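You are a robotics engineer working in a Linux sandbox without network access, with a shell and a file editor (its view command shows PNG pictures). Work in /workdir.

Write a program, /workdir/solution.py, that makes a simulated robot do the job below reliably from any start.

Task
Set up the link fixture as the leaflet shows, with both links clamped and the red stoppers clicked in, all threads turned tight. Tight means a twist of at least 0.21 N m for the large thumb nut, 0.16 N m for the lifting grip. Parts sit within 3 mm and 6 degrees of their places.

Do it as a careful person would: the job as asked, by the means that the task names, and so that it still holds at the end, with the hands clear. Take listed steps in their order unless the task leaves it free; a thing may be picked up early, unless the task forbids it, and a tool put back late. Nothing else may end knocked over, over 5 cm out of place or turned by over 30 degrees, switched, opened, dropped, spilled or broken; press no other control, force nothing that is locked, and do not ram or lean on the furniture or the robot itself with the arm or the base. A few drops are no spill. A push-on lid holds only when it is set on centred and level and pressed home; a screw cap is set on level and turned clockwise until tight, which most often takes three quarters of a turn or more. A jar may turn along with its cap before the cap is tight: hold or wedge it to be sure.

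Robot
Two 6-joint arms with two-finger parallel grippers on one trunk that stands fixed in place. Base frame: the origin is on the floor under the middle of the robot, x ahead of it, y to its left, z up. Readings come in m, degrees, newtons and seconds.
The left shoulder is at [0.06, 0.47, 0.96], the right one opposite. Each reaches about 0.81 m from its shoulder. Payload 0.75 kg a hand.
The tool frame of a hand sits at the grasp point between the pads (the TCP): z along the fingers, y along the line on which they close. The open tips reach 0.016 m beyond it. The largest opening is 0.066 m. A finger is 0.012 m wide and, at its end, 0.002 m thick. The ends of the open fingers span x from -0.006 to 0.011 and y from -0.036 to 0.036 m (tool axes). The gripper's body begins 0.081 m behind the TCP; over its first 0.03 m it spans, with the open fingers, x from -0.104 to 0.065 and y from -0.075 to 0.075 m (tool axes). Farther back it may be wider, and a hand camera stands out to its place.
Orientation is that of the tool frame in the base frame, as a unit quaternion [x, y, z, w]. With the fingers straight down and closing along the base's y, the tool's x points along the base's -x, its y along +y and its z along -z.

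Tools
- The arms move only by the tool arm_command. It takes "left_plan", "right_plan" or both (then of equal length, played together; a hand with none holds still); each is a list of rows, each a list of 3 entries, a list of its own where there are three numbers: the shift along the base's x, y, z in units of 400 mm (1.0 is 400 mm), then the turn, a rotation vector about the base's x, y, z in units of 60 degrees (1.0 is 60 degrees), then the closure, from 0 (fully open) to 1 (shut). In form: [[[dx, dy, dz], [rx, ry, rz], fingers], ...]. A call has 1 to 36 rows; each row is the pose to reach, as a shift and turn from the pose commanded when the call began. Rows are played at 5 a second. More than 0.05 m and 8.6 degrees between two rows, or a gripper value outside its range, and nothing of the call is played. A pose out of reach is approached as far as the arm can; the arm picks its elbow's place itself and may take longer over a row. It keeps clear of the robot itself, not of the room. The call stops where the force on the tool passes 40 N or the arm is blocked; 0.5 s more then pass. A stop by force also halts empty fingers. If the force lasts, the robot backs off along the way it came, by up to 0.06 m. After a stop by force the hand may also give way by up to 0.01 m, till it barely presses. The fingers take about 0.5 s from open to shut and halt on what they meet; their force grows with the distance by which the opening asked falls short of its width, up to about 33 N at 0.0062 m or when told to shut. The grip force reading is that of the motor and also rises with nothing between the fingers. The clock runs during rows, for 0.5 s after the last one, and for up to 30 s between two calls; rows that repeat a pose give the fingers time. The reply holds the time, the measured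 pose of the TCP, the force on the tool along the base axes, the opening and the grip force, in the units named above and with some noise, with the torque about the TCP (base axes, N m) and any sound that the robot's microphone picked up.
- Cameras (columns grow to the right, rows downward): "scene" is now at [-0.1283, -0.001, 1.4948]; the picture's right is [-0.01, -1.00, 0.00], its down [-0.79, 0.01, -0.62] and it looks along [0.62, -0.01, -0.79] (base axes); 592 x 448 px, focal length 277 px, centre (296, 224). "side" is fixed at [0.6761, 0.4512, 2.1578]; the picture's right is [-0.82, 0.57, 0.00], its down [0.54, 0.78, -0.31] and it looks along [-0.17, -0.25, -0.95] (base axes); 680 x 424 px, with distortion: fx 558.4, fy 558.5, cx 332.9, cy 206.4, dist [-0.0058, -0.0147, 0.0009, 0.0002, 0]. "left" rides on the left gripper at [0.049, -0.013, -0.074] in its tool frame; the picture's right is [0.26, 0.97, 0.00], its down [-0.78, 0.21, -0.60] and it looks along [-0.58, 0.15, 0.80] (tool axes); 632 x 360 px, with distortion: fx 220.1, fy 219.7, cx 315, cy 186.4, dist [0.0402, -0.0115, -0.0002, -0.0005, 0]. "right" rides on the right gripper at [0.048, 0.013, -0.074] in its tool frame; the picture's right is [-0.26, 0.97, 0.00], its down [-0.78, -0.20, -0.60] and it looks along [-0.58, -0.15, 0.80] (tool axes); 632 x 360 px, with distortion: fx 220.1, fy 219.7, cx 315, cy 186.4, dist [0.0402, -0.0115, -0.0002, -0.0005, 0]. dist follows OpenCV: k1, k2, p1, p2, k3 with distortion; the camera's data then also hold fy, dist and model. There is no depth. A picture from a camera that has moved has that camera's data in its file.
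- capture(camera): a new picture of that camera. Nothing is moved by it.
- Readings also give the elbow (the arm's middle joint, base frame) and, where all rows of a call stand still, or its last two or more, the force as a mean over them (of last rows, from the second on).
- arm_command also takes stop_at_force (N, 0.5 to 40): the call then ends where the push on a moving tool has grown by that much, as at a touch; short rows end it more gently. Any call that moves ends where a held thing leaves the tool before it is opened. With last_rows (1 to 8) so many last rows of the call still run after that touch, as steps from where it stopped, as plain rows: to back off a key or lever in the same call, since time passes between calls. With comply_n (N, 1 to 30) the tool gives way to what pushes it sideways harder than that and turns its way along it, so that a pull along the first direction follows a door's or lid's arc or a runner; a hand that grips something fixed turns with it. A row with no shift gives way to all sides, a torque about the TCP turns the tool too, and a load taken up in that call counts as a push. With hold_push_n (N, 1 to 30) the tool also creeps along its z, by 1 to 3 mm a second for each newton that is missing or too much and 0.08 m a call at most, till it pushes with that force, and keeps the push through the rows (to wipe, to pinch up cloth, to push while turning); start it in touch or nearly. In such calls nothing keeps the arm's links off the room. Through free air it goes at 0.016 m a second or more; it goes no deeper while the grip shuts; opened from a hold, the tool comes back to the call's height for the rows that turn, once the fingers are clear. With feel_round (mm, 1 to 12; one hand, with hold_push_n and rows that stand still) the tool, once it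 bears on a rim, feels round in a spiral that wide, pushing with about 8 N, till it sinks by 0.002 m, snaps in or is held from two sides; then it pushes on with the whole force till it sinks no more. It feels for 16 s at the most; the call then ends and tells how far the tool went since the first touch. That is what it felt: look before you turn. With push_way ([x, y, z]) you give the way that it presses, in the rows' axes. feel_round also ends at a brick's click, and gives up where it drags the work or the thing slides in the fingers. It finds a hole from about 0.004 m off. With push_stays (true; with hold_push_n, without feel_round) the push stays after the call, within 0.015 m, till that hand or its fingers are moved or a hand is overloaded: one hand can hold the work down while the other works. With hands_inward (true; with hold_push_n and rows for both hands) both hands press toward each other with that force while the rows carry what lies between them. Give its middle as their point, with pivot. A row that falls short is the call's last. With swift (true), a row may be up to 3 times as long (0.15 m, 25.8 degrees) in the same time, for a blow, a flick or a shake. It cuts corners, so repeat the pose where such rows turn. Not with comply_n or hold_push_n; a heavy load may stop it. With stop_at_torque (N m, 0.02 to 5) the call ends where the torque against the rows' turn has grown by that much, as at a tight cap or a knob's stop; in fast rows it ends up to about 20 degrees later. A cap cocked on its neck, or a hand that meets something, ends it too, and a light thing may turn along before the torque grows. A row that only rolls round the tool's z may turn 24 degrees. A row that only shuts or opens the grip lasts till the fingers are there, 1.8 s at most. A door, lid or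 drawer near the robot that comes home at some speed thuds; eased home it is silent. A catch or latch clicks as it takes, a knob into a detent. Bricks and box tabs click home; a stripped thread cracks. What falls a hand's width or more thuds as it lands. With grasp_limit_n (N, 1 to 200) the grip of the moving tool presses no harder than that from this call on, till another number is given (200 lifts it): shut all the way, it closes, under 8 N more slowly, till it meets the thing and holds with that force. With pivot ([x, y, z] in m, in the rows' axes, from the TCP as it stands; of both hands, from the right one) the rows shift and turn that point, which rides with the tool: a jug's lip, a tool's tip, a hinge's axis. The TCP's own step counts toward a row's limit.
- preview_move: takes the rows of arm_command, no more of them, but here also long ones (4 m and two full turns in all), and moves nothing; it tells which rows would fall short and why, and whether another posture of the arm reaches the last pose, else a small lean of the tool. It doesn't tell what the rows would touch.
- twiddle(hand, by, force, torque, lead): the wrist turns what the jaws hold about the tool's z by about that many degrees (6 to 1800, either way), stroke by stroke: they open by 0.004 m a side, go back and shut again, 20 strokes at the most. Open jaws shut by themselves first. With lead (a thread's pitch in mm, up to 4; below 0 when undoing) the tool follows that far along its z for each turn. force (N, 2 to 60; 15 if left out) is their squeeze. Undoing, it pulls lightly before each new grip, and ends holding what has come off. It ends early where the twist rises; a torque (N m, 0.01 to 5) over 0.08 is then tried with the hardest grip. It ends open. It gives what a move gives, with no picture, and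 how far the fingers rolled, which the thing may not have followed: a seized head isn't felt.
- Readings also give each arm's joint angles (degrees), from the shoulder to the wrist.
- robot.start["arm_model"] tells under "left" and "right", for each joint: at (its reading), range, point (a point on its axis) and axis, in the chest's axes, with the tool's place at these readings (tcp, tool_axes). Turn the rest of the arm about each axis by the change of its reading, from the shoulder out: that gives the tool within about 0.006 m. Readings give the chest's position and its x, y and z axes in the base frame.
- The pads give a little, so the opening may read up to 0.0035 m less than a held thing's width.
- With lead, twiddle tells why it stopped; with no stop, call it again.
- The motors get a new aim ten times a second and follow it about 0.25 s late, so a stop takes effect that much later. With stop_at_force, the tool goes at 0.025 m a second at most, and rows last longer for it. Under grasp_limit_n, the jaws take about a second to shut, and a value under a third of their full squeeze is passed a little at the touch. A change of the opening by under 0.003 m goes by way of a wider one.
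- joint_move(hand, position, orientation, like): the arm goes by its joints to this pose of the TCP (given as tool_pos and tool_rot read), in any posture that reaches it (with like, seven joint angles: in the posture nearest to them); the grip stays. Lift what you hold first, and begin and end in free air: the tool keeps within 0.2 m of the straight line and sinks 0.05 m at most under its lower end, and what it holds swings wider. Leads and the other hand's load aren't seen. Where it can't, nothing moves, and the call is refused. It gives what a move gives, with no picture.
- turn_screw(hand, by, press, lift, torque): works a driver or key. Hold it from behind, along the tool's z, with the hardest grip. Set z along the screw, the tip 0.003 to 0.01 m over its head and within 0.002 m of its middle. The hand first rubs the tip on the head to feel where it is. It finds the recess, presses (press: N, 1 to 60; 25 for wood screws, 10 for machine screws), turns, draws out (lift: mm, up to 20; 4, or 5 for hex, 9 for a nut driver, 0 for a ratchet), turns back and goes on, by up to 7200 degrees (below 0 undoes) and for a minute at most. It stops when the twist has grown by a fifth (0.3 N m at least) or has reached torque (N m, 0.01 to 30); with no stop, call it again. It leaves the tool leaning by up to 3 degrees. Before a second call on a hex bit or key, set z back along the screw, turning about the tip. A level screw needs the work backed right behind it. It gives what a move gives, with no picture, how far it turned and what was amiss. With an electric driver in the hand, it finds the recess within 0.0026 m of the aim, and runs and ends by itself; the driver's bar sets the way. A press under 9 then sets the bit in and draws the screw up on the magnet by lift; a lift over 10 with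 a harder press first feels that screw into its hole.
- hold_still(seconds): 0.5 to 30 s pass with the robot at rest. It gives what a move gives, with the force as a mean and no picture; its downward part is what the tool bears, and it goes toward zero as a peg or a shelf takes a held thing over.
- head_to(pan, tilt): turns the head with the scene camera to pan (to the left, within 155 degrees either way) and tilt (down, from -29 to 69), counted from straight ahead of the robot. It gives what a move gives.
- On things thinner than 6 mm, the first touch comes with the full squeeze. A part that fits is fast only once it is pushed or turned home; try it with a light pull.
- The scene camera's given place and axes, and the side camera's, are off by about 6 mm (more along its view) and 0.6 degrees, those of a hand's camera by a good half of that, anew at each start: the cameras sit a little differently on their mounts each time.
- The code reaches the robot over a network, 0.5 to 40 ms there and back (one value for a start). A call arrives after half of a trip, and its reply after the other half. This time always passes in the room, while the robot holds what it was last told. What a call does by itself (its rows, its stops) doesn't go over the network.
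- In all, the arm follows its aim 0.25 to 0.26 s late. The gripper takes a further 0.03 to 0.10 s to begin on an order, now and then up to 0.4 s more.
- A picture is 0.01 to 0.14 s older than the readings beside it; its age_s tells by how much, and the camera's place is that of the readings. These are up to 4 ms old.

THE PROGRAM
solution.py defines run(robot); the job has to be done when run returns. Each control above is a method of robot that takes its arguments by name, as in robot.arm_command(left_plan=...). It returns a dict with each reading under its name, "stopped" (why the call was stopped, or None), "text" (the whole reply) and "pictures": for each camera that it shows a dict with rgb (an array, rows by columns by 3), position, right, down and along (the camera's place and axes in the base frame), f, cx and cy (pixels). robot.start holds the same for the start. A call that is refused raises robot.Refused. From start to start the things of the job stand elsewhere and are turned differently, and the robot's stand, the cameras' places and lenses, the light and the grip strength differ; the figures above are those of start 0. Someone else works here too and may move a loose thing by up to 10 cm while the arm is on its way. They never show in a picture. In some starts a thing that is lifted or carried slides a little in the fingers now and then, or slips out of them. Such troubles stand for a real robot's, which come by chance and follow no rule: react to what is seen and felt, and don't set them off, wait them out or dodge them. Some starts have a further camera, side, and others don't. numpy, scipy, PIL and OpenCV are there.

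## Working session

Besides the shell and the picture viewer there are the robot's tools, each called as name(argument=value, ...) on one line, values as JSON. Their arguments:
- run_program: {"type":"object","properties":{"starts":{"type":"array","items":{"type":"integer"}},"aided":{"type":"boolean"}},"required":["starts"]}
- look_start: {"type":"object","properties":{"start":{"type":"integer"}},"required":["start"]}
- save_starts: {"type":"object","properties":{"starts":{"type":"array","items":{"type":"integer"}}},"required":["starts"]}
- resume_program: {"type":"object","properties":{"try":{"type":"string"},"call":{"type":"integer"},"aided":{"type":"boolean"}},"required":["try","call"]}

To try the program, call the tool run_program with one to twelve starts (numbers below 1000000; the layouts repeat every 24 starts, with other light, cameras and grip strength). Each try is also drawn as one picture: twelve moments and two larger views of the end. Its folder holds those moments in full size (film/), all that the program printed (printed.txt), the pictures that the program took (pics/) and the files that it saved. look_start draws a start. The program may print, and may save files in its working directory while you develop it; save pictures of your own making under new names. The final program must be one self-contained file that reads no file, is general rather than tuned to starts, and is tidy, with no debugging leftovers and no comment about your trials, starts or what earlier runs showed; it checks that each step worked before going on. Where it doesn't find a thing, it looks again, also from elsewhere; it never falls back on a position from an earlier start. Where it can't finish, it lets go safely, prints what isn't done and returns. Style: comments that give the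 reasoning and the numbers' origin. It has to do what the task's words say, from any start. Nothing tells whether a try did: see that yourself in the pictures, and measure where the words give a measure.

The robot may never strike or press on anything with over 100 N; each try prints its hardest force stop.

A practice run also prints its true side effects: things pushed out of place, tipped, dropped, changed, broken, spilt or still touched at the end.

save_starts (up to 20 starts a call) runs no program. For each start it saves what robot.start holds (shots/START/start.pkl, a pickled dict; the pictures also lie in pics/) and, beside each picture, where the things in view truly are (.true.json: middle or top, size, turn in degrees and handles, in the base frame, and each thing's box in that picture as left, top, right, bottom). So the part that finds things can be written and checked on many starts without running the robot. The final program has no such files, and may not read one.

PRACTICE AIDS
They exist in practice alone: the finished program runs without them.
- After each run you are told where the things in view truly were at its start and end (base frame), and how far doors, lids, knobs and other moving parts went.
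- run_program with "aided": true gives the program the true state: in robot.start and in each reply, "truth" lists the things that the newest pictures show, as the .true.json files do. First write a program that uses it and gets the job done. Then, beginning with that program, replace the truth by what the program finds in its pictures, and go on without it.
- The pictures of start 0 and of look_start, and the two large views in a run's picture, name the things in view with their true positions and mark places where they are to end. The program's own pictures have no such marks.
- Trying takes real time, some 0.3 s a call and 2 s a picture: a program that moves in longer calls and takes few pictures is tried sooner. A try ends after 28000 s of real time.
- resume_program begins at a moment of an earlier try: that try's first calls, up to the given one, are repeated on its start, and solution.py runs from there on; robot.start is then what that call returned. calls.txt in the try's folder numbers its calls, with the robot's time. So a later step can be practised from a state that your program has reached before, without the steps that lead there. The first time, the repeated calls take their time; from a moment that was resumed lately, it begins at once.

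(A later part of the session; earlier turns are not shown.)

```bash
cd /workdir; cat src/d_fit.py src/e_kin.py src/f_arm.py
```

```text
# ----------------------------------------------------------------------------
# Pictures, and fitting a shape's edges to them.
# ----------------------------------------------------------------------------

def sample(image, pixels):
    """Bilinear lookup at an array of (column, row) pairs that has two leading axes."""
    return cv2.remap(image, pixels.astype(np.float32), None, cv2.INTER_LINEAR,
                     borderMode=cv2.BORDER_CONSTANT)


def on_level(camera, rays, z):
    """Where these rays of a camera meet the level z (far off if they don't)."""
    rays = rays @ camera[:3, :3].T
    return camera[:3, 3] + rays * (z - camera[2, 3]) / np.minimum(rays[:, 2:], -1e-3)


class View:
    """A picture with its lens, the camera's pose and the things that block its sight."""

    def __init__(self, picture):
        self.rgb = np.uint8(picture["rgb"])
        self.size = np.array(self.rgb.shape[1::-1])
        self.focal = np.array([picture["f"], picture.get("fy", picture["f"])])
        self.centre = np.array([picture["cx"], picture["cy"]])
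        self.dist = np.array(picture.get("dist", np.zeros(5)), float)
        axes = np.array([picture["right"], picture["down"], picture["along"]]).T
        self.pose = shift(*np.array(picture["position"]) * 1000)
        self.pose[:3, :3] = Rotation.from_matrix(axes).as_matrix()
        self.blockers = []
        # Scharr's kernel gives 32 times the slope; as integers many views fit in little memory.
        self.slopes = [np.int16(cv2.Scharr(self.blurred(0.6), cv2.CV_32F, *way).round())
                       for way in ((1, 0), (0, 1))]
        # The slope that counts as half an edge: grain, plus a share of the brightness.
        self.faint = 1.5 + 0.035 * self.blurred(4).mean(2)

    def blurred(self, sigma):
        return cv2.GaussianBlur(np.float32(self.rgb), (0, 0), sigma)

    @property
    def tones(self):
        """Brightness, then red and blue against green: shade changes the first alone."""
        red, green, blue = np.moveaxis(np.log(self.blurred(0.8) + 4), -1, 0)
        return np.dstack([green, red - green, blue - green])

    def project(self, points):
        local = apply(inverse(self.pose), points)
        depth = np.maximum(local[..., 2], 1.0)
        x, y = local[..., 0] / depth, local[..., 1] / depth
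        k1, k2, p1, p2 = self.dist[:4]
        # The polynomial only holds up to the picture's corners.
        r2 = np.minimum(x * x + y * y, 3.2)
        gain = 1 + k1 * r2 + k2 * r2 * r2 + 2 * p1 * y.clip(-2, 2) + 2 * p2 * x.clip(-2, 2)
        return np.stack([x * gain + p2 * r2, y * gain + p1 * r2], -1) * self.focal + self.centre

    def rays(self, pixels):
        """The lines of sight through these pixels, in the camera's axes."""
        flat = ((np.asarray(pixels, float) - self.centre) / self.focal).reshape(-1, 1, 2)
        flat = cv2.undistortPoints(flat, np.eye(3), self.dist).reshape(-1, 2)
        return np.c_[flat, np.ones(len(flat))]

    def covered(self, things, grow=0):
        """The mask of the pixels that these (shape, pose) pairs cover."""
        mask = np.zeros(self.rgb.shape[:2], np.uint8)
        for shape, pose in things:
            for piece in shape.pieces:
                corners = self.project(apply(pose, piece)).clip(-2e4, 2e4)
                cv2.fillConvexPoly(mask, cv2.convexHull(np.int32(corners * 16)), 1, shift=4)
        return cv2.dilate(mask, np.ones((2 * grow + 1,) * 2)) > 0

    def shows(self, points, blockers=(), margin=1.0):
        pixels = self.project(points)
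        seen = np.all((pixels > 3) & (pixels < self.size - 4), axis=1)
        for shape, pose in [*self.blockers, *blockers]:
            back = inverse(pose)
            seen[seen] = ~shape.hides(apply(back, points[seen]), apply(back, self.pose[:3, 3]),
                                      margin)
        return seen

    def slope_across(self, pixels, normals):
        """The colour slope across each edge point's normal, and along its edge."""
        dx, dy = (sample(slope, pixels) / 32 for slope in self.slopes)
        nx, ny = normals[:, :1, None], normals[:, 1:, None]
        return (np.linalg.norm(dx * nx + dy * ny, axis=-1),
                np.linalg.norm(dy * nx - dx * ny, axis=-1))


class Trace:
    """The edges of a shape in a given pose, as a view should show them."""

    def __init__(self, view, shape, pose, blockers=()):
        seen = shape.edges_seen(apply(inverse(pose), view.pose[:3, 3]))
        free = view.shows(apply(pose, shape.points[seen]), blockers)
        self.share = free.mean() if len(free) else 0.0
        self.view, numbers = view, seen[free]
        self.local = shape.points[numbers]
        self.pixels = view.project(apply(pose, self.local))

        def drawn(directions):
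            moved = apply(pose, self.local + 0.01 * directions[numbers])
            return (view.project(moved) - self.pixels) * 100

        along = drawn(shape.tangents)
        normals = unit(along)[:, ::-1] * (1, -1)
        outward = np.sum(normals * drawn(shape.outward), axis=1) > 0
        self.normals = np.where(outward[:, None], normals, -normals)
        # Blur ties neighbouring pixels together: 3 px of edge make one measurement.
        length = np.linalg.norm(along, axis=1) * shape.lengths[numbers]
        self.weights = np.minimum(length / 3, 1)

    def strength(self, offsets):
        """How clear an edge lies at these pixel offsets from each point (0 to 1); its slope."""
        across, along = self.view.slope_across(self.pixels[:, None] + offsets, self.normals)
        clear = np.maximum(across - along, 0) ** 2
        return clear / (clear + sample(self.view.faint, self.pixels[:, None]) ** 2), across

    def nearest_edges(self, reach):
        """For each point, how far along its normal the likeliest edge lies, and how clear."""
        steps = np.arange(-np.ceil(4 * reach) - 1, np.ceil(4 * reach) + 2) / 2
        clear, slope = self.strength(steps[None, :, None] * self.normals[:, None])
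        before, here, after = slope[:, :-2], slope[:, 1:-1], slope[:, 2:]
        clear = clear[:, 1:-1] * ((here >= before) & (here > after))
        liking = clear * np.sqrt(here) * np.exp(-0.5 * (steps[1:-1] / reach) ** 2)
        best = np.arange(len(clear)), liking.argmax(1)
        bend = np.maximum(2 * here[best] - before[best] - after[best], 1e-6)
        fine = np.clip(0.25 * (after[best] - before[best]) / bend, -0.25, 0.25)
        return steps[1:-1][best[1]] + fine, clear[best]


class Fit:
    """The pose of a shape that best explains the edges in some views.

    The pose may differ from guess by about sigma: three shifts and three turns in the
    axes of frame. Results: pose; match, the share of the visible edges that were found;
    seen, how many measurements that makes; share, how much of the shape was in sight,
    summed over the views.
    """

    EDGE_NOISE = 0.5  # px; the scatter of edges round a true pose, with room for their bias

    def __init__(self, shape, views, guess, frame, sigma, blockers=(), start=None,
                 reaches=(3, 2, 1.4, 1, 0.8, 0.8)):
        prior = np.diag(1 / np.square(np.asarray(sigma, float)))
        within = inverse(frame) @ guess
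        self.step = np.zeros(6)
        if start is not None:
            self.step = step_of(inverse(frame) @ start @ inverse(within))
        self.pose = frame @ motion(self.step) @ within
        self.match = self.seen = self.share = 0.0
        for reach in reaches:
            traces = [Trace(view, shape, self.pose, blockers) for view in views]
            traces = [trace for trace in traces if len(trace.local) >= 5]
            if not traces:
                self.match = self.seen = 0.0
                return
            nudged = [frame @ motion(self.step + 0.01 * way) @ within for way in np.eye(6)]
            rates = np.vstack([self.rates(trace, nudged) for trace in traces])
            gaps, clear = np.hstack([trace.nearest_edges(reach) for trace in traces])
            weights = np.hstack([trace.weights for trace in traces])
            left = gaps
            for _ in range(4):
                trust = weights * clear / (1 + (left / reach) ** 2) ** 2
                information = rates.T * trust @ rates / self.EDGE_NOISE ** 2
                pull = rates.T * trust @ gaps / self.EDGE_NOISE ** 2
                change = np.linalg.solve(information + prior, pull - prior @ self.step)
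                left = gaps - rates @ change
            self.step = self.step + change
            self.pose = frame @ motion(self.step) @ within
            self.seen = np.sum(weights * clear * np.exp(-0.5 * (left / 0.8) ** 2))
            self.match = self.seen / weights.sum()
            self.share = sum(trace.share for trace in traces)

    @staticmethod
    def rates(trace, nudged):
        moved = trace.view.project(np.array([apply(pose, trace.local) for pose in nudged]))
        return np.sum((moved - trace.pixels) * trace.normals, axis=2).T * 100


# ----------------------------------------------------------------------------
# Kinematics of one arm, from its shoulder. All of it works on stacks of poses.
# The lengths are those of robot.start["arm_model"].
# ----------------------------------------------------------------------------

UPPER_ARM = np.hypot(300.0, 59.55)
ELBOW_KINK = np.degrees(np.arctan2(59.55, 300.0))
FOREARM = 300.0
HAND = 199.8


def hinge(axis, angles):
    """The poses that turn by these angles about the x (0), y (1) or z (2) axis."""
    angles = np.radians(angles)
    poses = np.tile(np.eye(4), (*np.shape(angles), 1, 1))
    i, j = (axis + 1) % 3, (axis + 2) % 3
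    poses[..., i, i] = poses[..., j, j] = np.cos(angles)
    poses[..., j, i], poses[..., i, j] = np.sin(angles), -np.sin(angles)
    return poses


def link_frames(joints):
    """The frames after each of the six joints, then the tool's."""
    q = np.moveaxis(np.asarray(joints, float), -1, 0)
    waist = hinge(2, q[0])
    upper = waist @ hinge(1, q[1] + ELBOW_KINK)
    elbow = upper @ shift(z=UPPER_ARM) @ hinge(1, q[2] - ELBOW_KINK)
    forearm = elbow @ shift(z=FOREARM) @ hinge(2, q[3])
    wrist = forearm @ hinge(1, q[4])
    flange = wrist @ hinge(2, q[5])
    return waist, upper, elbow, forearm, wrist, flange, flange @ shift(z=HAND)


def pose_of(joints):
    return link_frames(joints)[-1]


def joints_for(poses):
    """The elbow-up joint angles; a pose out of reach gives a straight elbow."""
    x, y, z = np.moveaxis(poses[..., :3, 3] - HAND * poses[..., :3, 2], -1, 0)
    bend = np.arccos(np.clip((x * x + y * y + z * z - UPPER_ARM ** 2 - FOREARM ** 2)
                             / (2 * UPPER_ARM * FOREARM), -1, 1))
    slope = (np.arctan2(np.hypot(x, y), z)
             - np.arctan2(FOREARM * np.sin(bend), UPPER_ARM + FOREARM * np.cos(bend)))
    waist, slope, bend = np.degrees([np.arctan2(y, x), slope, bend])
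    rest = hinge(1, -slope - bend) @ hinge(2, -waist) @ poses
    wrist = np.degrees([np.arctan2(rest[..., 1, 2], rest[..., 0, 2]),
                        np.arccos(np.clip(rest[..., 2, 2], -1, 1)),
                        np.arctan2(rest[..., 2, 1], -rest[..., 2, 0])])
    return np.stack([waist, slope - ELBOW_KINK, bend + ELBOW_KINK, *wrist], -1)


def torques_for(joints, wrench):
    """The joint torques (N m) that make this force (N) and torque (N m) at the TCP."""
    *frames, tool = link_frames(joints)
    return np.stack([np.sum(frame[..., :3, axis] * (
        np.cross(tool[..., :3, 3] - frame[..., :3, 3], wrench[:3]) / 1000 + wrench[3:]), -1)
        for frame, axis in zip(frames, (2, 1, 1, 2, 1, 2))], -1)


# ----------------------------------------------------------------------------
# One arm: its reading errors, its friction, its camera and its moves.
# ----------------------------------------------------------------------------

REACH = 597.0  # shoulder to wrist; 9 mm short of a straight elbow, where control is lost
SHOULDER_END = 69.95  # its range ends at 70 degrees
HOVER = 35.0  # how much of the way to and from a grasp is all but plumb
CRUISE = PLATE_TOP + 78  # the lowest point of hand and load in transit: 18 mm over the studs


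class Trouble(Exception):
    """A step didn't work out."""


def read_pose(reading, side):
    pose = shift(*np.array(reading[side + "_tool_pos"]) * 1000)
    pose[:3, :3] = Rotation.from_quat(reading[side + "_tool_rot"]).as_matrix()
    return pose


def sag(joints):
    """How far each joint rests from its command: after the shoulder sank, and after it rose.

    Measured over the workspace; it grows with the levers of upper arm, forearm and hand.
    """
    frames = link_frames(joints)
    upper, fore, hand = (frames[k][:3, 2] @ frames[0][:3, 0] for k in (1, 2, 6))
    return np.array([[0, 0.87 * upper - 0.27, 0, 0, 0.25, 0],
                     [0, 1.37 * upper + 1.73 * fore + 0.35 * hand, 0.5 * fore, 0, -0.2, 0]])


class Arm:
    """Poses given to and taken from an arm are true ones, as far as it is calibrated."""

    # How large the unknown errors may be: six joint zeros, the flex of shoulder and elbow,
    # the shoulder's pose and the fingers' pose on the wrist.
    ERROR_SIZES = np.array([1, 0.7, 0.7, 3, 3, 3, 0.5, 0.5,
                            8, 8, 5, 0.2, 0.2, 0.5, 1, 1, 1.5, 0.4, 0.4, 0.4])
    GIVE = np.array([0.35, 0.19, 0.18, 1.2, 0.35, 1.2])  # degrees per N m, from pressing a table

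    def __init__(self, robot, side):
        self.robot, self.side = robot, side
        self.outward = 1 if side == "left" else -1
        self.base = shift(60, 470 * self.outward, 960)
        self.errors = np.zeros(len(self.ERROR_SIZES))
        self.sightings = []
        self.load = np.zeros((0, 3))  # the corners of what it holds, in the tool frame
        self.fences = []  # the things too tall to pass over, each with the way away from it
        self.shunned = []  # the poses in which the present step has gone wrong
        self.closure = 0.0
        self.command = self.aim = self.trim = None
        self.heard = ""
        self.take(robot.start)
        camera = View(robot.start["pictures"][side]).pose
        self.mount = self.read_mount = inverse(read_pose(robot.start, side)) @ camera

    def take(self, reading):
        self.joints = joints_for(inverse(self.base) @ read_pose(reading, self.side))
        self.gap = reading[self.side + "_finger_gap"] * 1000
        self.force = np.array(reading[self.side + "_force"])  #DBG
        self.twist = reading[self.side + "_torque"][2]  # against a clockwise turn
        self.heard += str(reading.get("heard") or "")

    @property
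    def pose(self):
        return self.true_pose(self.joints)

    @staticmethod
    def bend(joints, errors):
        flex = np.zeros(np.shape(joints))
        flex[..., 1] = errors[6] * np.sin(np.radians(joints[..., 1] + ELBOW_KINK))
        flex[..., 2] = errors[7] * np.sin(np.radians(joints[..., [1, 2, 4]].sum(-1)))
        return errors[:6] + flex

    def true_pose(self, joints, errors=None):
        errors = self.errors if errors is None else errors
        return (self.base @ motion(errors[8:14]) @ pose_of(joints + self.bend(joints, errors))
                @ motion(errors[14:]))

    def joints_to(self, poses):
        bent = joints_for(inverse(self.base @ motion(self.errors[8:14])) @ poses
                          @ inverse(motion(self.errors[14:])))
        return bent - self.bend(bent - self.errors[:6], self.errors)

    def calibrate(self):
        """Fit the errors to the sightings: read joints, each with the pose seen from the plate."""
        joints, seen = (np.array(column) for column in zip(*self.sightings))

        def misfit(errors):
            poses = self.true_pose(joints, errors)
            turns = Rotation.from_matrix(seen[:, :3, :3] @ poses[:, :3, :3].transpose(0, 2, 1))
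            # A plate fit is good to about 0.4 mm and 0.1 degrees; a wrong one counts less.
            misses = np.c_[(seen - poses)[:, :3, 3] / 0.4, turns.as_rotvec(degrees=True) / 0.1]
            damping = (1 + np.mean(misses ** 2, axis=1, keepdims=True) / 4) ** 0.35
            return np.r_[(misses / damping).ravel(), errors / self.ERROR_SIZES]

        self.errors = least_squares(misfit, self.errors, x_scale=self.ERROR_SIZES, max_nfev=30).x

    def view_of(self, picture):
        view = View(picture)
        view.arm, view.fingers = self, finger_bulk(self.gap)
        view.joints = joints_for(inverse(self.base) @ view.pose @ inverse(self.read_mount))
        self.aim_view(view)
        return view

    def aim_view(self, view):
        view.tool = self.true_pose(view.joints)
        view.pose = view.tool @ self.mount
        view.blockers = [(view.fingers, view.tool)]

    def look(self):
        return self.view_of(self.robot.capture(camera=self.side)["pictures"][self.side])

    def find_mount(self, views):
        """The camera sits some millimetres off its given place: the open fingers tell where."""
        for view in views:
            view.pose, view.blockers = self.read_mount, []
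        fits = [Fit(finger_outline(self.gap), views, np.eye(4), shift(*self.read_mount[:3, 3]),
                    (4, 4, 4, 0.3, 0.1, 0.3), start=shift(*start),
                    reaches=(12, 8, 6, 4, 3, 2, 1, 1))
                for start in ((0, 0, -4), (0, 3, 0), (0, -3, 0), (0, 0, 5))]
        self.mount = inverse(max(fits, key=lambda fit: fit.seen).pose) @ self.read_mount
        for view in views:
            self.aim_view(view)

    def sync(self):
        """Rows count from a commanded pose that no reading tells; a joint move sets it anew."""
        self.command = self.joints - sag(self.joints).mean(0)
        pose = self.base @ pose_of(self.command)
        self.take(self.robot.joint_move(
            hand=self.side, position=list(pose[:3, 3] / 1000),
            orientation=list(Rotation.from_matrix(pose[:3, :3]).as_quat())))

    def play(self, commands, gap=None, swift=False, **options):
        """Set the fingers' gap, then send these joint commands as rows, in one call or more."""
        if gap is not None and 1 - gap / WIDEST != self.closure:
            self.closure, commands = 1 - gap / WIDEST, [self.command, *commands]
        longest = np.array([48, 8.3]) * (3 if swift else 1)
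        while commands:
            origin, steps = pose_of(self.command), [np.zeros((2, 3))]
            while commands and len(steps) < 32 and np.linalg.norm(steps[-1][1]) < 150:
                self.command, *commands = commands
                self.command[1] = min(self.command[1], SHOULDER_END)
                pose = pose_of(self.command)
                step = np.array([(pose - origin)[:3, 3], rotation_vector(pose @ inverse(origin))])
                count = int(np.max(np.linalg.norm(step - steps[-1], axis=1) / longest)) + 1
                steps.extend(np.linspace(steps[-1], step, count + 1)[1:])
            rows = [[list(move / 400), list(rotation / 60), self.closure]
                    for move, rotation in steps[1:]]
            reply = self.robot.arm_command(**{self.side + "_plan": rows}, swift=swift, **options)
            self.take(reply)
            if reply["stopped"]:
                self.command = self.joints
                raise Trouble(reply["stopped"])
            if "out of reach" in reply["text"]:
                self.sync()
                raise Trouble("a pose was out of reach")

    def follow(self, poses, push=0.0, sinking=False, **options):
        """Move through these poses to about 2 mm; push (N) bears down by the joints' give."""
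        before, commands = self.joints, []
        sunk, risen = sag(before)
        lifted = (before - self.command - sunk)[1] / max((risen - sunk)[1], 0.5)
        for joints in self.joints_to(np.array(poses)):
            # The shoulder's friction takes about 0.3 degrees of travel to change sides.
            lifted = np.clip(lifted - (joints - before)[1] / 0.3, 0, not sinking)
            commands.append(joints - (1 - lifted, lifted) @ sag(joints)
                            + self.GIVE * torques_for(joints, np.array([0, 0, -push, 0, 0, 0])))
            before = joints
        self.aim, self.trim = poses[-1], np.zeros(3)
        self.play(commands + commands[-1:], **options)

    def move(self, goal, gap=None):
        self.follow(line(self.pose, goal, 8), gap=gap)

    def over(self, pose, height):
        """The pose at this height on the way down to a pose.

        The way slants a little toward the shoulder: then the elbow only ever folds, and
        its friction, worth 3 mm, always lies on the same side.
        """
        slant = 0.1 + (self.base[2, 3] - apply(pose, (0, 0, -HAND))[2]) / REACH
        return raised(self.drawn_in(pose, -max(slant, 0) * min(height, HOVER)), height)

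    def descend(self, goal, stride=4.0, free=True):
        """Go on down. If the arm hangs free, what lasts of its last miss is taken off the aim."""
        waist = hinge(2, self.joints[0])[:3, :3]
        if free:
            self.trim -= (0.5, 1, 0.4) * np.clip((self.pose - self.aim)[:3, 3] @ waist, -4, 4)
        trim, trimmed = self.trim, shift(*waist @ self.trim)
        self.follow(line(trimmed @ self.aim, trimmed @ goal, stride), sinking=True)
        self.aim, self.trim = goal, trim
        say("miss", (self.pose - goal)[:3, 3] @ waist, trim, self.force[2])  #DBG

    def wiggle(self):
        """Lean on the command to all sides, inward first: the soft joints make that 1 to 3 N."""
        centre, waist = pose_of(self.command), hinge(2, self.command[0])
        leans = [(-2, 0), (-3, 0), (-3, 0), (-2, 3), (-2, 3), (-2, -3), (-2, -3),
                 (1.5, 0), (1.5, 0), (0, 0)]
        self.play([joints_for(shift(*apply(waist, (*lean, 0))) @ centre) for lean in leans])

    def come_again(self, pose, height):
        """Rise straight up, and come down anew to this height over a pose."""
        way = self.way_down(pose, height)
        self.follow(line(self.pose, raised(self.pose, (way[0] - self.pose)[2, 3]), 8) + way)

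    def relax(self):
        """Take the push off the command, so that the arm stays put when the fingers open."""
        self.play([self.joints - (0.75, 0.25) @ sag(self.joints)])

    def drawn_in(self, pose, by):
        return shift(*by * unit((self.base - pose)[:2, 3])) @ pose

    def reach_to(self, poses):
        bend = np.radians(self.joints_to(poses)[..., 2] - ELBOW_KINK)
        return np.sqrt(UPPER_ARM ** 2 + FOREARM ** 2 + 2 * UPPER_ARM * FOREARM * np.cos(bend))

    def aloft(self, pose):
        """The pose lifted over all on the table, off the fences, in reach and with a bent wrist."""
        points = np.vstack([hand_points(WIDEST), self.load])
        for _ in range(50):
            pose = raised(pose, max(0, CRUISE - apply(pose, points)[:, 2].min()))
            waist, _, _, forearm, wrist, _ = self.joints_to(pose)
            ways = [away for fence, away in self.fences if fence.distance(apply(pose, points)) < 12]
            if ways:
                pose = shift(*4 * unit(ways[0])) @ pose
            elif self.reach_to(pose) > REACH:
                pose = self.drawn_in(pose, 4)
            elif wrist < 12 or abs(forearm) > 120:
                pose = about(apply(pose, (0, 0, -HAND)), turn(*3 * turn(z=waist)[:3, 1])) @ pose
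            else:
                break
        return pose

    def way_down(self, pose, height):
        top = self.over(pose, max(HOVER, height + 18))
        return [top, *line(top, self.over(pose, height), 8)]

    def travel(self, *ending, gap=None):
        """Up, across by the joints, which keeps them in their ranges, and down to these poses."""
        start, end = self.aloft(self.pose), self.aloft(ending[0])
        first, last = self.joints_to(np.array([start, end]))
        count = int(np.max(np.abs(last - first) / (4, 4, 7, 7, 7, 7))) + 1
        across = [self.aloft(pose) for pose in self.true_pose(np.linspace(first, last, count + 1))]
        way = line(self.pose, start, 25) + across + line(end, ending[0], 20) + list(ending)
        self.follow([pose for pose, after in zip(way, way[1:]) if not np.allclose(pose, after)]
                    + way[-1:], gap=gap)

    def set_gap(self, gap):
        self.play([self.command], gap)
```

```bash
cd /workdir; cat src/g_plate.py src/h_find.py src/i_plan.py
```

```text
# ----------------------------------------------------------------------------
# Finding the plate. It is the yardstick against which both arms are calibrated.
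# ----------------------------------------------------------------------------

def pixel_grid(view, stride):
    return np.mgrid[:view.size[0]:stride, :view.size[1]:stride].reshape(2, -1).T


def table_tones(views):
    """The table's tones in one camera: most of what lies round the table's middle is table."""
    tones = []
    for view in views:
        pixels = pixel_grid(view, 6)
        x, y, _ = on_level(view.pose, view.rays(pixels), TABLE).T
        column, row = pixels[(np.abs(x - 530) < 170) & (np.abs(y) < 520)].T
        tones.append(view.tones[row, column][~view.covered(view.blockers, 3)[row, column]])
    return np.median(np.vstack(tones), axis=0)


def spot_plate(view):
    """The plate's rough pose from the largest blue patch on the table, or None."""
    _, red, blue = np.moveaxis(view.tones, -1, 0)
    count, labels = cv2.connectedComponents(np.uint8((blue - red > 0.3) & (blue > -0.05)))
    best, best_miss = None, 0.3
    for label in 1 + np.argsort(-np.bincount(labels.ravel(), minlength=count)[1:])[:6]:
        pixels = np.argwhere(labels == label)[:, ::-1]
        points = on_level(view.pose, view.rays(pixels), PLATE_TOP - PLATE_SIZE[2] / 2)
        centre, sides, angle = cv2.minAreaRect(np.float32(points[:, :2]))
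        miss = np.abs(np.log((np.sort(sides) + 1) / PLATE_SIZE[:2])).max()
        if miss < best_miss:
            yaw = wrap(angle + 90 * (sides[0] > sides[1]), 180)
            best, best_miss = shift(*centre, PLATE_TOP) @ turn(z=yaw), miss
    return best


def align_by_colour(arm, views, plate):
    """A first calibration, good to a few pixels: blue must fall on the plate, green beside it."""
    clues = []
    for view in views:
        pixels = pixel_grid(view, 4)
        colours, fingers = (image[pixels[:, 1], pixels[:, 0]] for image in
                            (colour_classes(view), view.covered(view.blockers, 3)))
        rays = view.rays(pixels)
        near = np.linalg.norm(on_level(view.pose, rays, TABLE) - plate[:3, 3], axis=1) < 260
        used = np.isin(colours, (BLUE, GREEN)) & near & ~fingers
        clues.append((view.joints, rays[used], np.where(colours[used] == BLUE, 1, -1)))
    free = [3, 4, 5, 8, 9, 13]  # the wrist's zeros, and the plate's place as this arm sees it

    def misfit(values):
        arm.errors[free] = values
        misses = []
        for joints, rays, signs in clues:
            camera = inverse(plate) @ arm.true_pose(joints) @ arm.mount
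            points = on_level(camera, rays, -PLATE_SIZE[2] / 2)[:, :2]
            outside = np.max(np.abs(points) - np.array(PLATE_SIZE[:2]) / 2, axis=1) - 5
            misses.append(np.maximum(signs * outside, 0))
        return np.concatenate([*misses, values / arm.ERROR_SIZES[free]])

    arm.errors[free] = least_squares(misfit, arm.errors[free], loss="cauchy", f_scale=8,
                                     x_scale=arm.ERROR_SIZES[free], ftol=1e-3, max_nfev=30).x


def calibrate_on_plate(arm, views, plate):
    """Calibrate the arm from its views of the plate; tells how many of them showed it."""
    align_by_colour(arm, views, plate)
    for reaches in ((7, 5, 4, 3, 2, 1.4, 1, 0.8), (2, 1.4, 1, 0.8)):
        arm.sightings = []
        for view in views:
            arm.aim_view(view)
            fit = Fit(PLATE, [view], plate, view.pose, (4, 4, 4, 1, 1, 1), reaches=reaches)
            if fit.match > 0.45 and fit.share > 0.45:
                arm.sightings.append((view.joints, plate @ inverse(fit.pose) @ view.tool))
        if arm.sightings:
            arm.calibrate()
    for view in views:
        arm.aim_view(view)
    return len(arm.sightings)


# ----------------------------------------------------------------------------
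# Finding the loose things. Many views vote on the colour of each cell of the
# space over the table; templates propose things there, and edge fits judge them.
# ----------------------------------------------------------------------------

CELL = 3.0
LAYER = 5.0  # the cells' height; eleven layers hold the tallest part


def colour_classes(view):
    """Each pixel's material, from its tones against the table's in the same camera."""
    light, red, blue = np.moveaxis(view.tones - view.arm.table_tones, -1, 0)
    grey = red > 0.085  # the table is short of red by 0.17
    yellow = (blue < -0.72) | ((blue < -0.18) & (red > 0.03))
    dark = light < np.where(grey, -0.45, -1.15)
    return np.select([red > 0.55, yellow, blue - red > 0.3, dark, grey],
                     [RED, YELLOW, BLUE, DARK, PALE], GREEN)


def steepness(view, points):
    """How much a view counts at these points: near and steep ones count most."""
    rays = view.pose[:3, 3] - points
    return (100 * rays[..., 2] / np.sum(rays * rays, axis=-1)) ** 2


class Votes:
    """shares[layer, i, j, colour]: how many of the views see that colour in that cell."""

    def __init__(self, views, low, high, floor, layers=11):
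        self.floor = floor
        self.places = np.moveaxis(np.mgrid[low[0]:high[0]:CELL, low[1]:high[1]:CELL], 0, -1)
        sums = np.zeros((layers, *self.places.shape[:2], len(COLOURS)), np.float32)
        for view in views:
            free = ~view.covered(view.blockers, 3)
            image = np.float32(np.eye(len(COLOURS))[colour_classes(view)] * free[..., None])
            for layer, total in enumerate(sums):
                points = np.insert(self.places, 2, floor + layer * LAYER, axis=-1)
                total += sample(image, view.project(points)) * steepness(view, points)[..., None]
        self.shares = sums / (sums.sum(-1, keepdims=True) + 1e-3)

    def proposals(self, kind, rest, allowed):
        """The allowed cells where a thing may rest like this, as (score, pose) pairs."""
        places, layers, weights = template(kind, rest)
        glare = 0.7 * (kind.colour == DARK)  # a black top looks pale where it mirrors a lamp
        shares = self.shares[..., kind.colour] + glare * self.shares[..., PALE]
        hub = np.argmin(np.linalg.norm(places, axis=1))
        cells = np.argwhere(allowed & (shares[layers[hub]] > 0.25))
        if kind is RACK:
            cells = cells[np.all(cells % 2 == 0, axis=1)]
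        upright = abs(rest[2, 2]) > 0.99
        yaws = [0] if upright and not kind.fold else np.arange(0, 360 / max(kind.fold, 1), 10)
        scores = np.zeros((len(yaws), len(cells)))
        for score, yaw in zip(scores, yaws):
            steps = np.int32(np.round(places @ turn(z=yaw)[:2, :2].T / CELL))
            last = np.array(self.places.shape[:2]) - 1
            i, j = np.moveaxis((cells[:, None] + steps).clip(0, last), -1, 0)
            score[:] = shares[layers, i, j] @ weights
        found = []
        for _ in range(kind.count + 5):  # other things of its colour may score as well
            if scores.max(initial=0) < 0.25:
                break
            yaw, cell = np.unravel_index(scores.argmax(), scores.shape)
            place = self.places[tuple(cells[cell])]
            # Which way it lies shows better in the edges, so other ways are proposed too.
            for flip in yaws[::3] if kind in STUBBY else {0, yaws[len(yaws) // 2]}:
                pose = shift(*place, self.floor) @ turn(z=yaws[yaw] + flip) @ rest
                found.append((scores.max(), pose))
            scores[:, np.linalg.norm(cells - cells[cell], axis=1) * CELL < kind.shape.radius] = 0
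        return found


def template(kind, rest):
    """Cells on a thing's top, where its colour should be, and round it, where it shouldn't."""
    stride = max(2.0, kind.shape.radius / 12)
    steps = np.arange(-18, 19) * stride
    places = np.stack(np.meshgrid(steps, steps), -1).reshape(-1, 2)
    tops = []
    for planes in kind.shape.planes:
        planes = planes @ inverse(rest)
        rise = planes[:, 2] + 1e-9
        cut = -(places @ planes[:, :2].T + planes[:, 3]) / rise
        top, bottom = cut[:, rise > 0].min(1), cut[:, rise < 0].max(1)
        tops.append(np.where(top > bottom, top, 0))
    top = np.max(tops, axis=0)
    inside = np.flatnonzero(top > 0)
    distances = np.linalg.norm(places[:, None] - places[inside], axis=-1)
    nearest = inside[distances.argmin(1)]
    around = np.flatnonzero((distances.min(1) > 5) & (distances.min(1) <= 5 + stride))
    used = np.r_[inside, around]
    weights = np.r_[np.full(len(inside), 1 / len(inside)), np.full(len(around), -1 / len(around))]
    return places[used], np.int32(np.round(top[nearest[used]] / LAYER)).clip(0, 10), weights


def best_views(views, thing, blockers):
    """The nearest and steepest views of a thing; what is as thin as a stud may be in the way."""
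    showing = [view for view in views if view.shows(thing.middle[None], blockers, -4)[0]]
    return sorted(showing, key=lambda view: -steepness(view, thing.middle))[:4]


def fit_resting(thing, views, blockers):
    """Fit a thing that lies still: it may be a little elsewhere, but hardly higher or tilted."""
    nearest = min([np.linalg.norm(view.pose[:3, 3] - thing.middle) for view in views], default=300)
    first = max(3, 700 / nearest)  # 3 mm, in pixels
    return Fit(thing.shape, views, thing.pose, shift(*thing.middle), (4, 4, 1, 0.4, 0.4, 8),
               blockers, reaches=(first, 0.7 * first, 2, 1.4, 1, 0.8))


def fit_nearby(thing, views, blockers):
    """The same, but as long as the match is poor, it starts anew from places round about."""
    fit = fit_resting(thing, views, blockers)
    for radius in (6, 12):
        for offset in ring(radius, 0, count=radius) if fit.match < 0.5 else ():
            other = fit_resting(Thing(thing.kind, shift(*offset) @ thing.pose), views, blockers)
            fit = other if other.match > fit.match + radius / 100 else fit
    return fit


def settle_sides(thing, views, blockers):
    """Its outline tells where a long thing lies; only then do finer edges tell which way round."""
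    pose = fit_nearby(thing, views, blockers).pose
    middle = apply(pose, thing.shape.middle)
    place = (shift(*middle[:2], apply(pose, thing.shape.corners)[:, 2].min())
             @ turn(z=bearing(pose[:3, 0])))
    sides = [place @ rest for rest in thing.kind.rests] if thing.kind in OBLONG else [pose]
    fits = [fit_resting(Thing(thing.kind, about(middle, turn(z=flip)) @ side), views, blockers)
            for side, flip in product(sides, (0, 180))]
    say("sides", thing.kind.name, np.array([fit.match - 0.01 * fit.step[2] ** 2 for fit in fits]))  #DBG
    return max(fits, key=lambda fit: fit.match - 0.01 * fit.step[2] ** 2
               + 0.05 * upright(fit.pose)).pose


def find_things(views, floors, wanted, known, guesses=(), refuted=()):
    """The things of the wanted kinds (one entry for each) that these views show.

    floors: the votes over each level that a thing may lie on, with the cells that it has.
    guesses: things in holes, on pegs or on other things, where no template finds them.
    refuted: things that a closer look didn't bear out; after two such, a place is given up.
    A thing that is there has half of its edges found or more; chance finds up to a fifth.
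    """
    blockers = [(thing.shape, thing.pose) for thing in known]
    offers = [(0.55, 0.38, guess) for guess in guesses if guess.kind in wanted]
    for kind, (votes, allowed) in product(dict.fromkeys(wanted), floors):
        offers += [(score + 0.1 * (rest is kind.rests[0]), 0.25, Thing(kind, pose))
                   for rest in kind.rests for score, pose in votes.proposals(kind, rest, allowed)]
    judged = []
    for score, least_match, thing in offers:
        fit = fit_resting(thing, best_views(views, thing, blockers), blockers)
        thing.pose = fit.pose
        doubts = sum(other.kind is thing.kind and overlap(thing, other) for other in refuted)
        if fit.match > least_match and doubts < 2:
            # A scrap of a thing at a picture's border would match any straight edge.
            judged.append(((score + fit.match) * min(fit.share, 1) - 0.01 * fit.step[2] ** 2, thing))
            say("offer", thing.kind.name, thing.middle, thing.pose[2, 2], score, fit.match, fit.share) if len(views) < 4 else 0  #DBG
    wanted, found = list(wanted), []
    for merit, thing in sorted(judged, key=lambda entry: -entry[0]):
        rivals = [other for other in known if thing not in guesses or other.kind is thing.kind]
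        if merit > 0.75 and thing.kind in wanted and not any(
                overlap(thing, other) for other in rivals + found):
            wanted.remove(thing.kind)
            found.append(thing)
            if (thing.kind in OBLONG or lying(thing.pose)) and thing not in guesses:
                thing.pose = settle_sides(thing, best_views(views, thing, blockers), blockers)
            thing.merit = merit, max([m for m, t in judged if t is not thing and overlap(t, thing)], default=0)  #DBG
    return found


def overlap(thing, other):
    """Whether two things would share space, or one would hover over the other."""
    if np.linalg.norm((thing.middle - other.middle)[:2]) < 12 and other.kind in PARTS:
        return True
    return any(a.distance(apply(b.pose, [b.shape.middle, *b.shape.points[::5]])) < -2.5
               for a, b in ((thing, other), (other, thing)))


# ----------------------------------------------------------------------------
# Planning. The plate is too far for upright fingers, so the hand leans about
# the line on which it closes. Where no one grasp suits both ends of a part's
# way, the part is set down in between: to change hands, heading or its upper side.
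# ----------------------------------------------------------------------------

OPEN_BY = (14.0, 9.0, 6.0)  # how much wider than the part the fingers open, as room allows
GRASP_COST = 2.5  # each further grasp is a risk of its own; an easy pose costs under 1
LEANS = np.r_[-50:-40:2.5, -40:40:5, 40:51:2.5]  # at the edge of the reach few leans will do


def twins(kind, pose):
    """The turns about its own axis that leave a thing looking the same and its grips level."""
    stride = 360 / kind.fold if kind.fold else 10 if abs(pose[2, 2]) > 0.95 else 180
    return hinge(2, np.arange(0, 360, stride))


class Grasp:
    """An arm's hold on a kind of part; tool is the tool's pose in the part's frame."""

    def __init__(self, arm, kind, grip, lean):
        self.arm, self.lean = arm, lean
        self.tool = grip @ turn(y=180 - lean) @ shift(*-np.array(kind.pad))
        self.width = np.ptp(apply(inverse(grip), kind.shape.corners)[:, 1])


def strain(arm, tools, kind=None):
    """The cost of these tool poses: endless outside the joints' ranges, least when easy."""
    waist, shoulder, elbow, forearm, wrist, roll = np.moveaxis(arm.joints_to(tools), -1, 0)
    reach = np.maximum(arm.reach_to(tools), arm.reach_to(raised(tools, HOVER)))
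    lean = np.degrees(np.arctan2(-tools[..., 2, 0], -tools[..., 2, 2]))
    # The shoulder sags 0.8 degrees beyond its range. A straight wrist is singular.
    # Beyond 50 degrees of lean the body hangs under the fingers.
    possible = ((reach < REACH - 2) & (np.abs(waist) < 100) & (shoulder < 70.8) & (elbow < 135)
                & (np.abs(forearm) < 100) & (wrist > 15) & (wrist < 120) & (np.abs(roll) < 165)
                & (np.abs(lean) < 52) & (np.abs(tools[..., 2, 1]) < 0.1))
    # At full stretch the shoulder can barely lift a heavy part.
    stretch = (reach - 550) / 12 if kind in HEAVY else (reach - 565) / 40
    cost = (((lean - 15) / 30) ** 2 + (roll / 130) ** 2 + np.maximum(stretch, 0) ** 2
            + np.maximum((shoulder - 66) / 3, 0) ** 2 + np.maximum((21 - wrist) / 5, 0) ** 2)
    for pose in arm.shunned:
        # The trace of a turn by less than 12 degrees is over 2.956.
        cost += 3 * ((np.linalg.norm((tools - pose)[..., :3, 3], axis=-1) < 60)
                     & (np.sum(tools[..., :3, :3] * pose[:3, :3], axis=(-1, -2)) > 2.956))
    return np.where(possible, cost, np.inf)


def clearance(tool, gap, obstacles):
    """The room that the hand has at this pose and on its way down to it.

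    Faces that lie just under the fingertips don't count: the height is held by touch.
    """
    points = apply(tool, hand_points(gap))
    low, high = points.min(0), points.max(0)
    obstacles = [thing for thing in obstacles if np.linalg.norm(
        thing.middle - np.clip(thing.middle, low, high + 70 * UP)) < thing.shape.radius + 10]
    if min([low[2] - TABLE, *(thing.distance(points) for thing in obstacles)]) < -0.5:
        return -1.0
    points[:, 2] = np.maximum(points[:, 2], apply(tool, FINGER_TIP)[:, 2].min() + 8)
    swept = np.vstack([points + height * UP for height in (0, 12, 30, 70)])
    return min([apply(tool, BODY)[:, 2].min() - TABLE,
                *(thing.distance(swept) for thing in obstacles)])


def crowding(room):
    """The cost of so little room. A finger may graze something only where nothing else will do."""
    return np.inf if room < 0 else max(0.0, 7 - room) ** 2 / 12 + 8 * (room < 1.5)


class Handling:
    """A grasp on a part that lies in the given pose."""

    def __init__(self, pose, grasp):
        self.pose, self.grasp = pose, grasp


def cheapest_chain(stations, grasps, costs):
    """The cheapest row of pick, put, pick, put ... from station 0 to 1, and its cost.

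    The three arrays describe one handling per entry. A put shares its grasp with the pick
    before it, and a pick its station with the put before it.
    """
    links = [grasps, stations] * 3 + [grasps]
    totals = [np.where(stations == 0, costs, np.inf)]
    for link in links:
        least = np.full(link.max() + 1, np.inf)
        np.minimum.at(least, link, totals[-1])
        totals.append(least[link] + costs + GRASP_COST * (link is grasps))
    ends = np.where(stations == 1, totals[1::2], np.inf)
    regrasps, last = np.unravel_index(ends.argmin(), ends.shape)
    chain = [last]
    for step in range(2 * regrasps, -1, -1):
        linked = links[step] == links[step][chain[0]]
        chain.insert(0, np.where(linked, totals[step], np.inf).argmin())
    return ends.min(), chain


def plan_way(arms, thing, goal, spots, obstacles):
    """The cost and the handlings that bring a thing to the goal pose, by way of these spots."""
    kind = thing.kind
    stations = [thing.pose, goal]
    for rest in kind.rests[:1] if upright(thing.pose) else kind.rests:
        round_about = not kind.fold and abs(rest[2, 2]) > 0.95
        for yaw in [0] if round_about else np.arange(0, 360 / max(kind.fold, 1), 20):
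            stations += [shift(*spot, TABLE) @ turn(z=yaw) @ rest for spot in spots]
    variants = [pose @ twins(kind, pose) for pose in stations]
    poses = np.concatenate(variants)
    station_of = np.repeat(range(len(stations)), [len(variant) for variant in variants])
    leans = LEANS if upright(thing.pose) else range(-180, 180, 5)
    grasps, table = [], []
    for arm, grip in product(arms, kind.grips):
        grasps += [Grasp(arm, kind, grip, lean) for lean in leans]
        tools = np.array([grasp.tool for grasp in grasps[-len(leans):]])
        off_best = np.abs(grip - kind.grips[0])[:3, 3] @ (0.02, 0, 0.2)  # the first grip is best
        table.append(strain(arm, poses[:, None] @ tools, kind) + off_best)
    table = np.hstack(table)
    rows, columns = np.nonzero(np.isfinite(table))
    costs, checked = table[rows, columns], {}
    # Room is slow to reckon, so only the handlings of the best chain so far are checked.
    while len(costs):
        cost, chain = cheapest_chain(station_of[rows], columns, costs)
        if cost == np.inf:
            break
        if all(k in checked for k in chain):
            return cost, [checked[k] for k in chain]
        for k in set(chain) - set(checked):
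            pose, grasp = poses[rows[k]], grasps[columns[k]]
            costs[k] += crowding(clearance(pose @ grasp.tool, grasp.width + OPEN_BY[-1], obstacles))
            checked[k] = Handling(pose, grasp)
            checked[k].cost = costs[k]  #DBG
    return np.inf, None


def pick_cost(arms, thing, obstacles):
    """The cost of the easiest grasp on a thing where it lies."""
    return (plan_way(arms, thing, thing.pose, [], obstacles)[0] - GRASP_COST) / 2


def towed(thing, hole, heading, obstacles):
    """The poses, 10 mm apart, of a thing that is towed by a hole, as far as its way is free."""
    pose, step = thing.pose, apply(turn(z=heading), (10, 0, 0))

    def room():
        points = apply(pose, thing.shape.points[::4])
        return min(other.distance(points) for other in obstacles)

    least = min(room(), 8)
    for _ in range(15):
        point = apply(pose, hole)
        lever = point - apply(pose, thing.shape.middle)
        # It trails like a sledge whose friction acts at 0.9 of its radius.
        spin = np.cross(lever, step)[2] / (lever[:2] @ lever[:2] + (0.9 * thing.shape.radius) ** 2)
        pose = shift(*step) @ about(point, turn(z=np.degrees(spin))) @ pose
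        if room() < least:
            return
        yield pose


def plan_tow(arms, thing, obstacles):
    """A pick and a put by which shut fingertips in a hole tow a far part to an easier place."""
    if thing.kind not in TOW_HOLES or not upright(thing.pose):
        return None
    choices = []
    for x, arm in product(TOW_HOLES[thing.kind], arms):
        point = np.r_[apply(thing.pose, (x, 0, 0))[:2], thing.top]
        hole = apply(inverse(thing.pose), point)
        tools = np.array([shift(*point) @ turn(z=bearing(point - arm.base[:3, 3]) + yaw)
                          @ turn(y=180 - lean) @ shift(*-np.array(FINGER_TIP[0]))
                          for yaw, lean in product(range(-40, 41, 10), range(20, 51, 5))])
        tools = tools[[np.isfinite(cost) and clearance(tool, 0, obstacles) > 4
                       for tool, cost in zip(tools, strain(arm, tools))]]
        for heading in range(0, 360, 20) if len(tools) else ():
            for pose in list(towed(thing, hole, heading, obstacles))[2::3]:
                move, there = apply(pose, hole) - point, Thing(thing.kind, pose)
                costs = (strain(arm, tools) + strain(arm, shift(*move) @ tools)) / 2
                # Where one tow doesn't make it easy to take, nearer is better.
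                costs += (min(pick_cost(arms, there, obstacles), 20) + np.linalg.norm(move) / 200
                          + np.linalg.norm((there.middle - arm.base[:3, 3])[:2]) / 50)
                choices += [(cost, arm, tool, move, pose)
                            for cost, tool in zip(costs, tools) if np.isfinite(cost)]
    for _, arm, tool, move, pose in sorted(choices, key=lambda choice: choice[0]):
        if all(clearance(on, 0, obstacles) > 4 for on in line(tool, shift(*move) @ tool, 15)):
            grasp = Grasp(arm, thing.kind, np.eye(4), 0)
            grasp.tool, grasp.width = inverse(thing.pose) @ tool, 0
            return [Handling(thing.pose, grasp), Handling(pose, grasp)]
    return None
```

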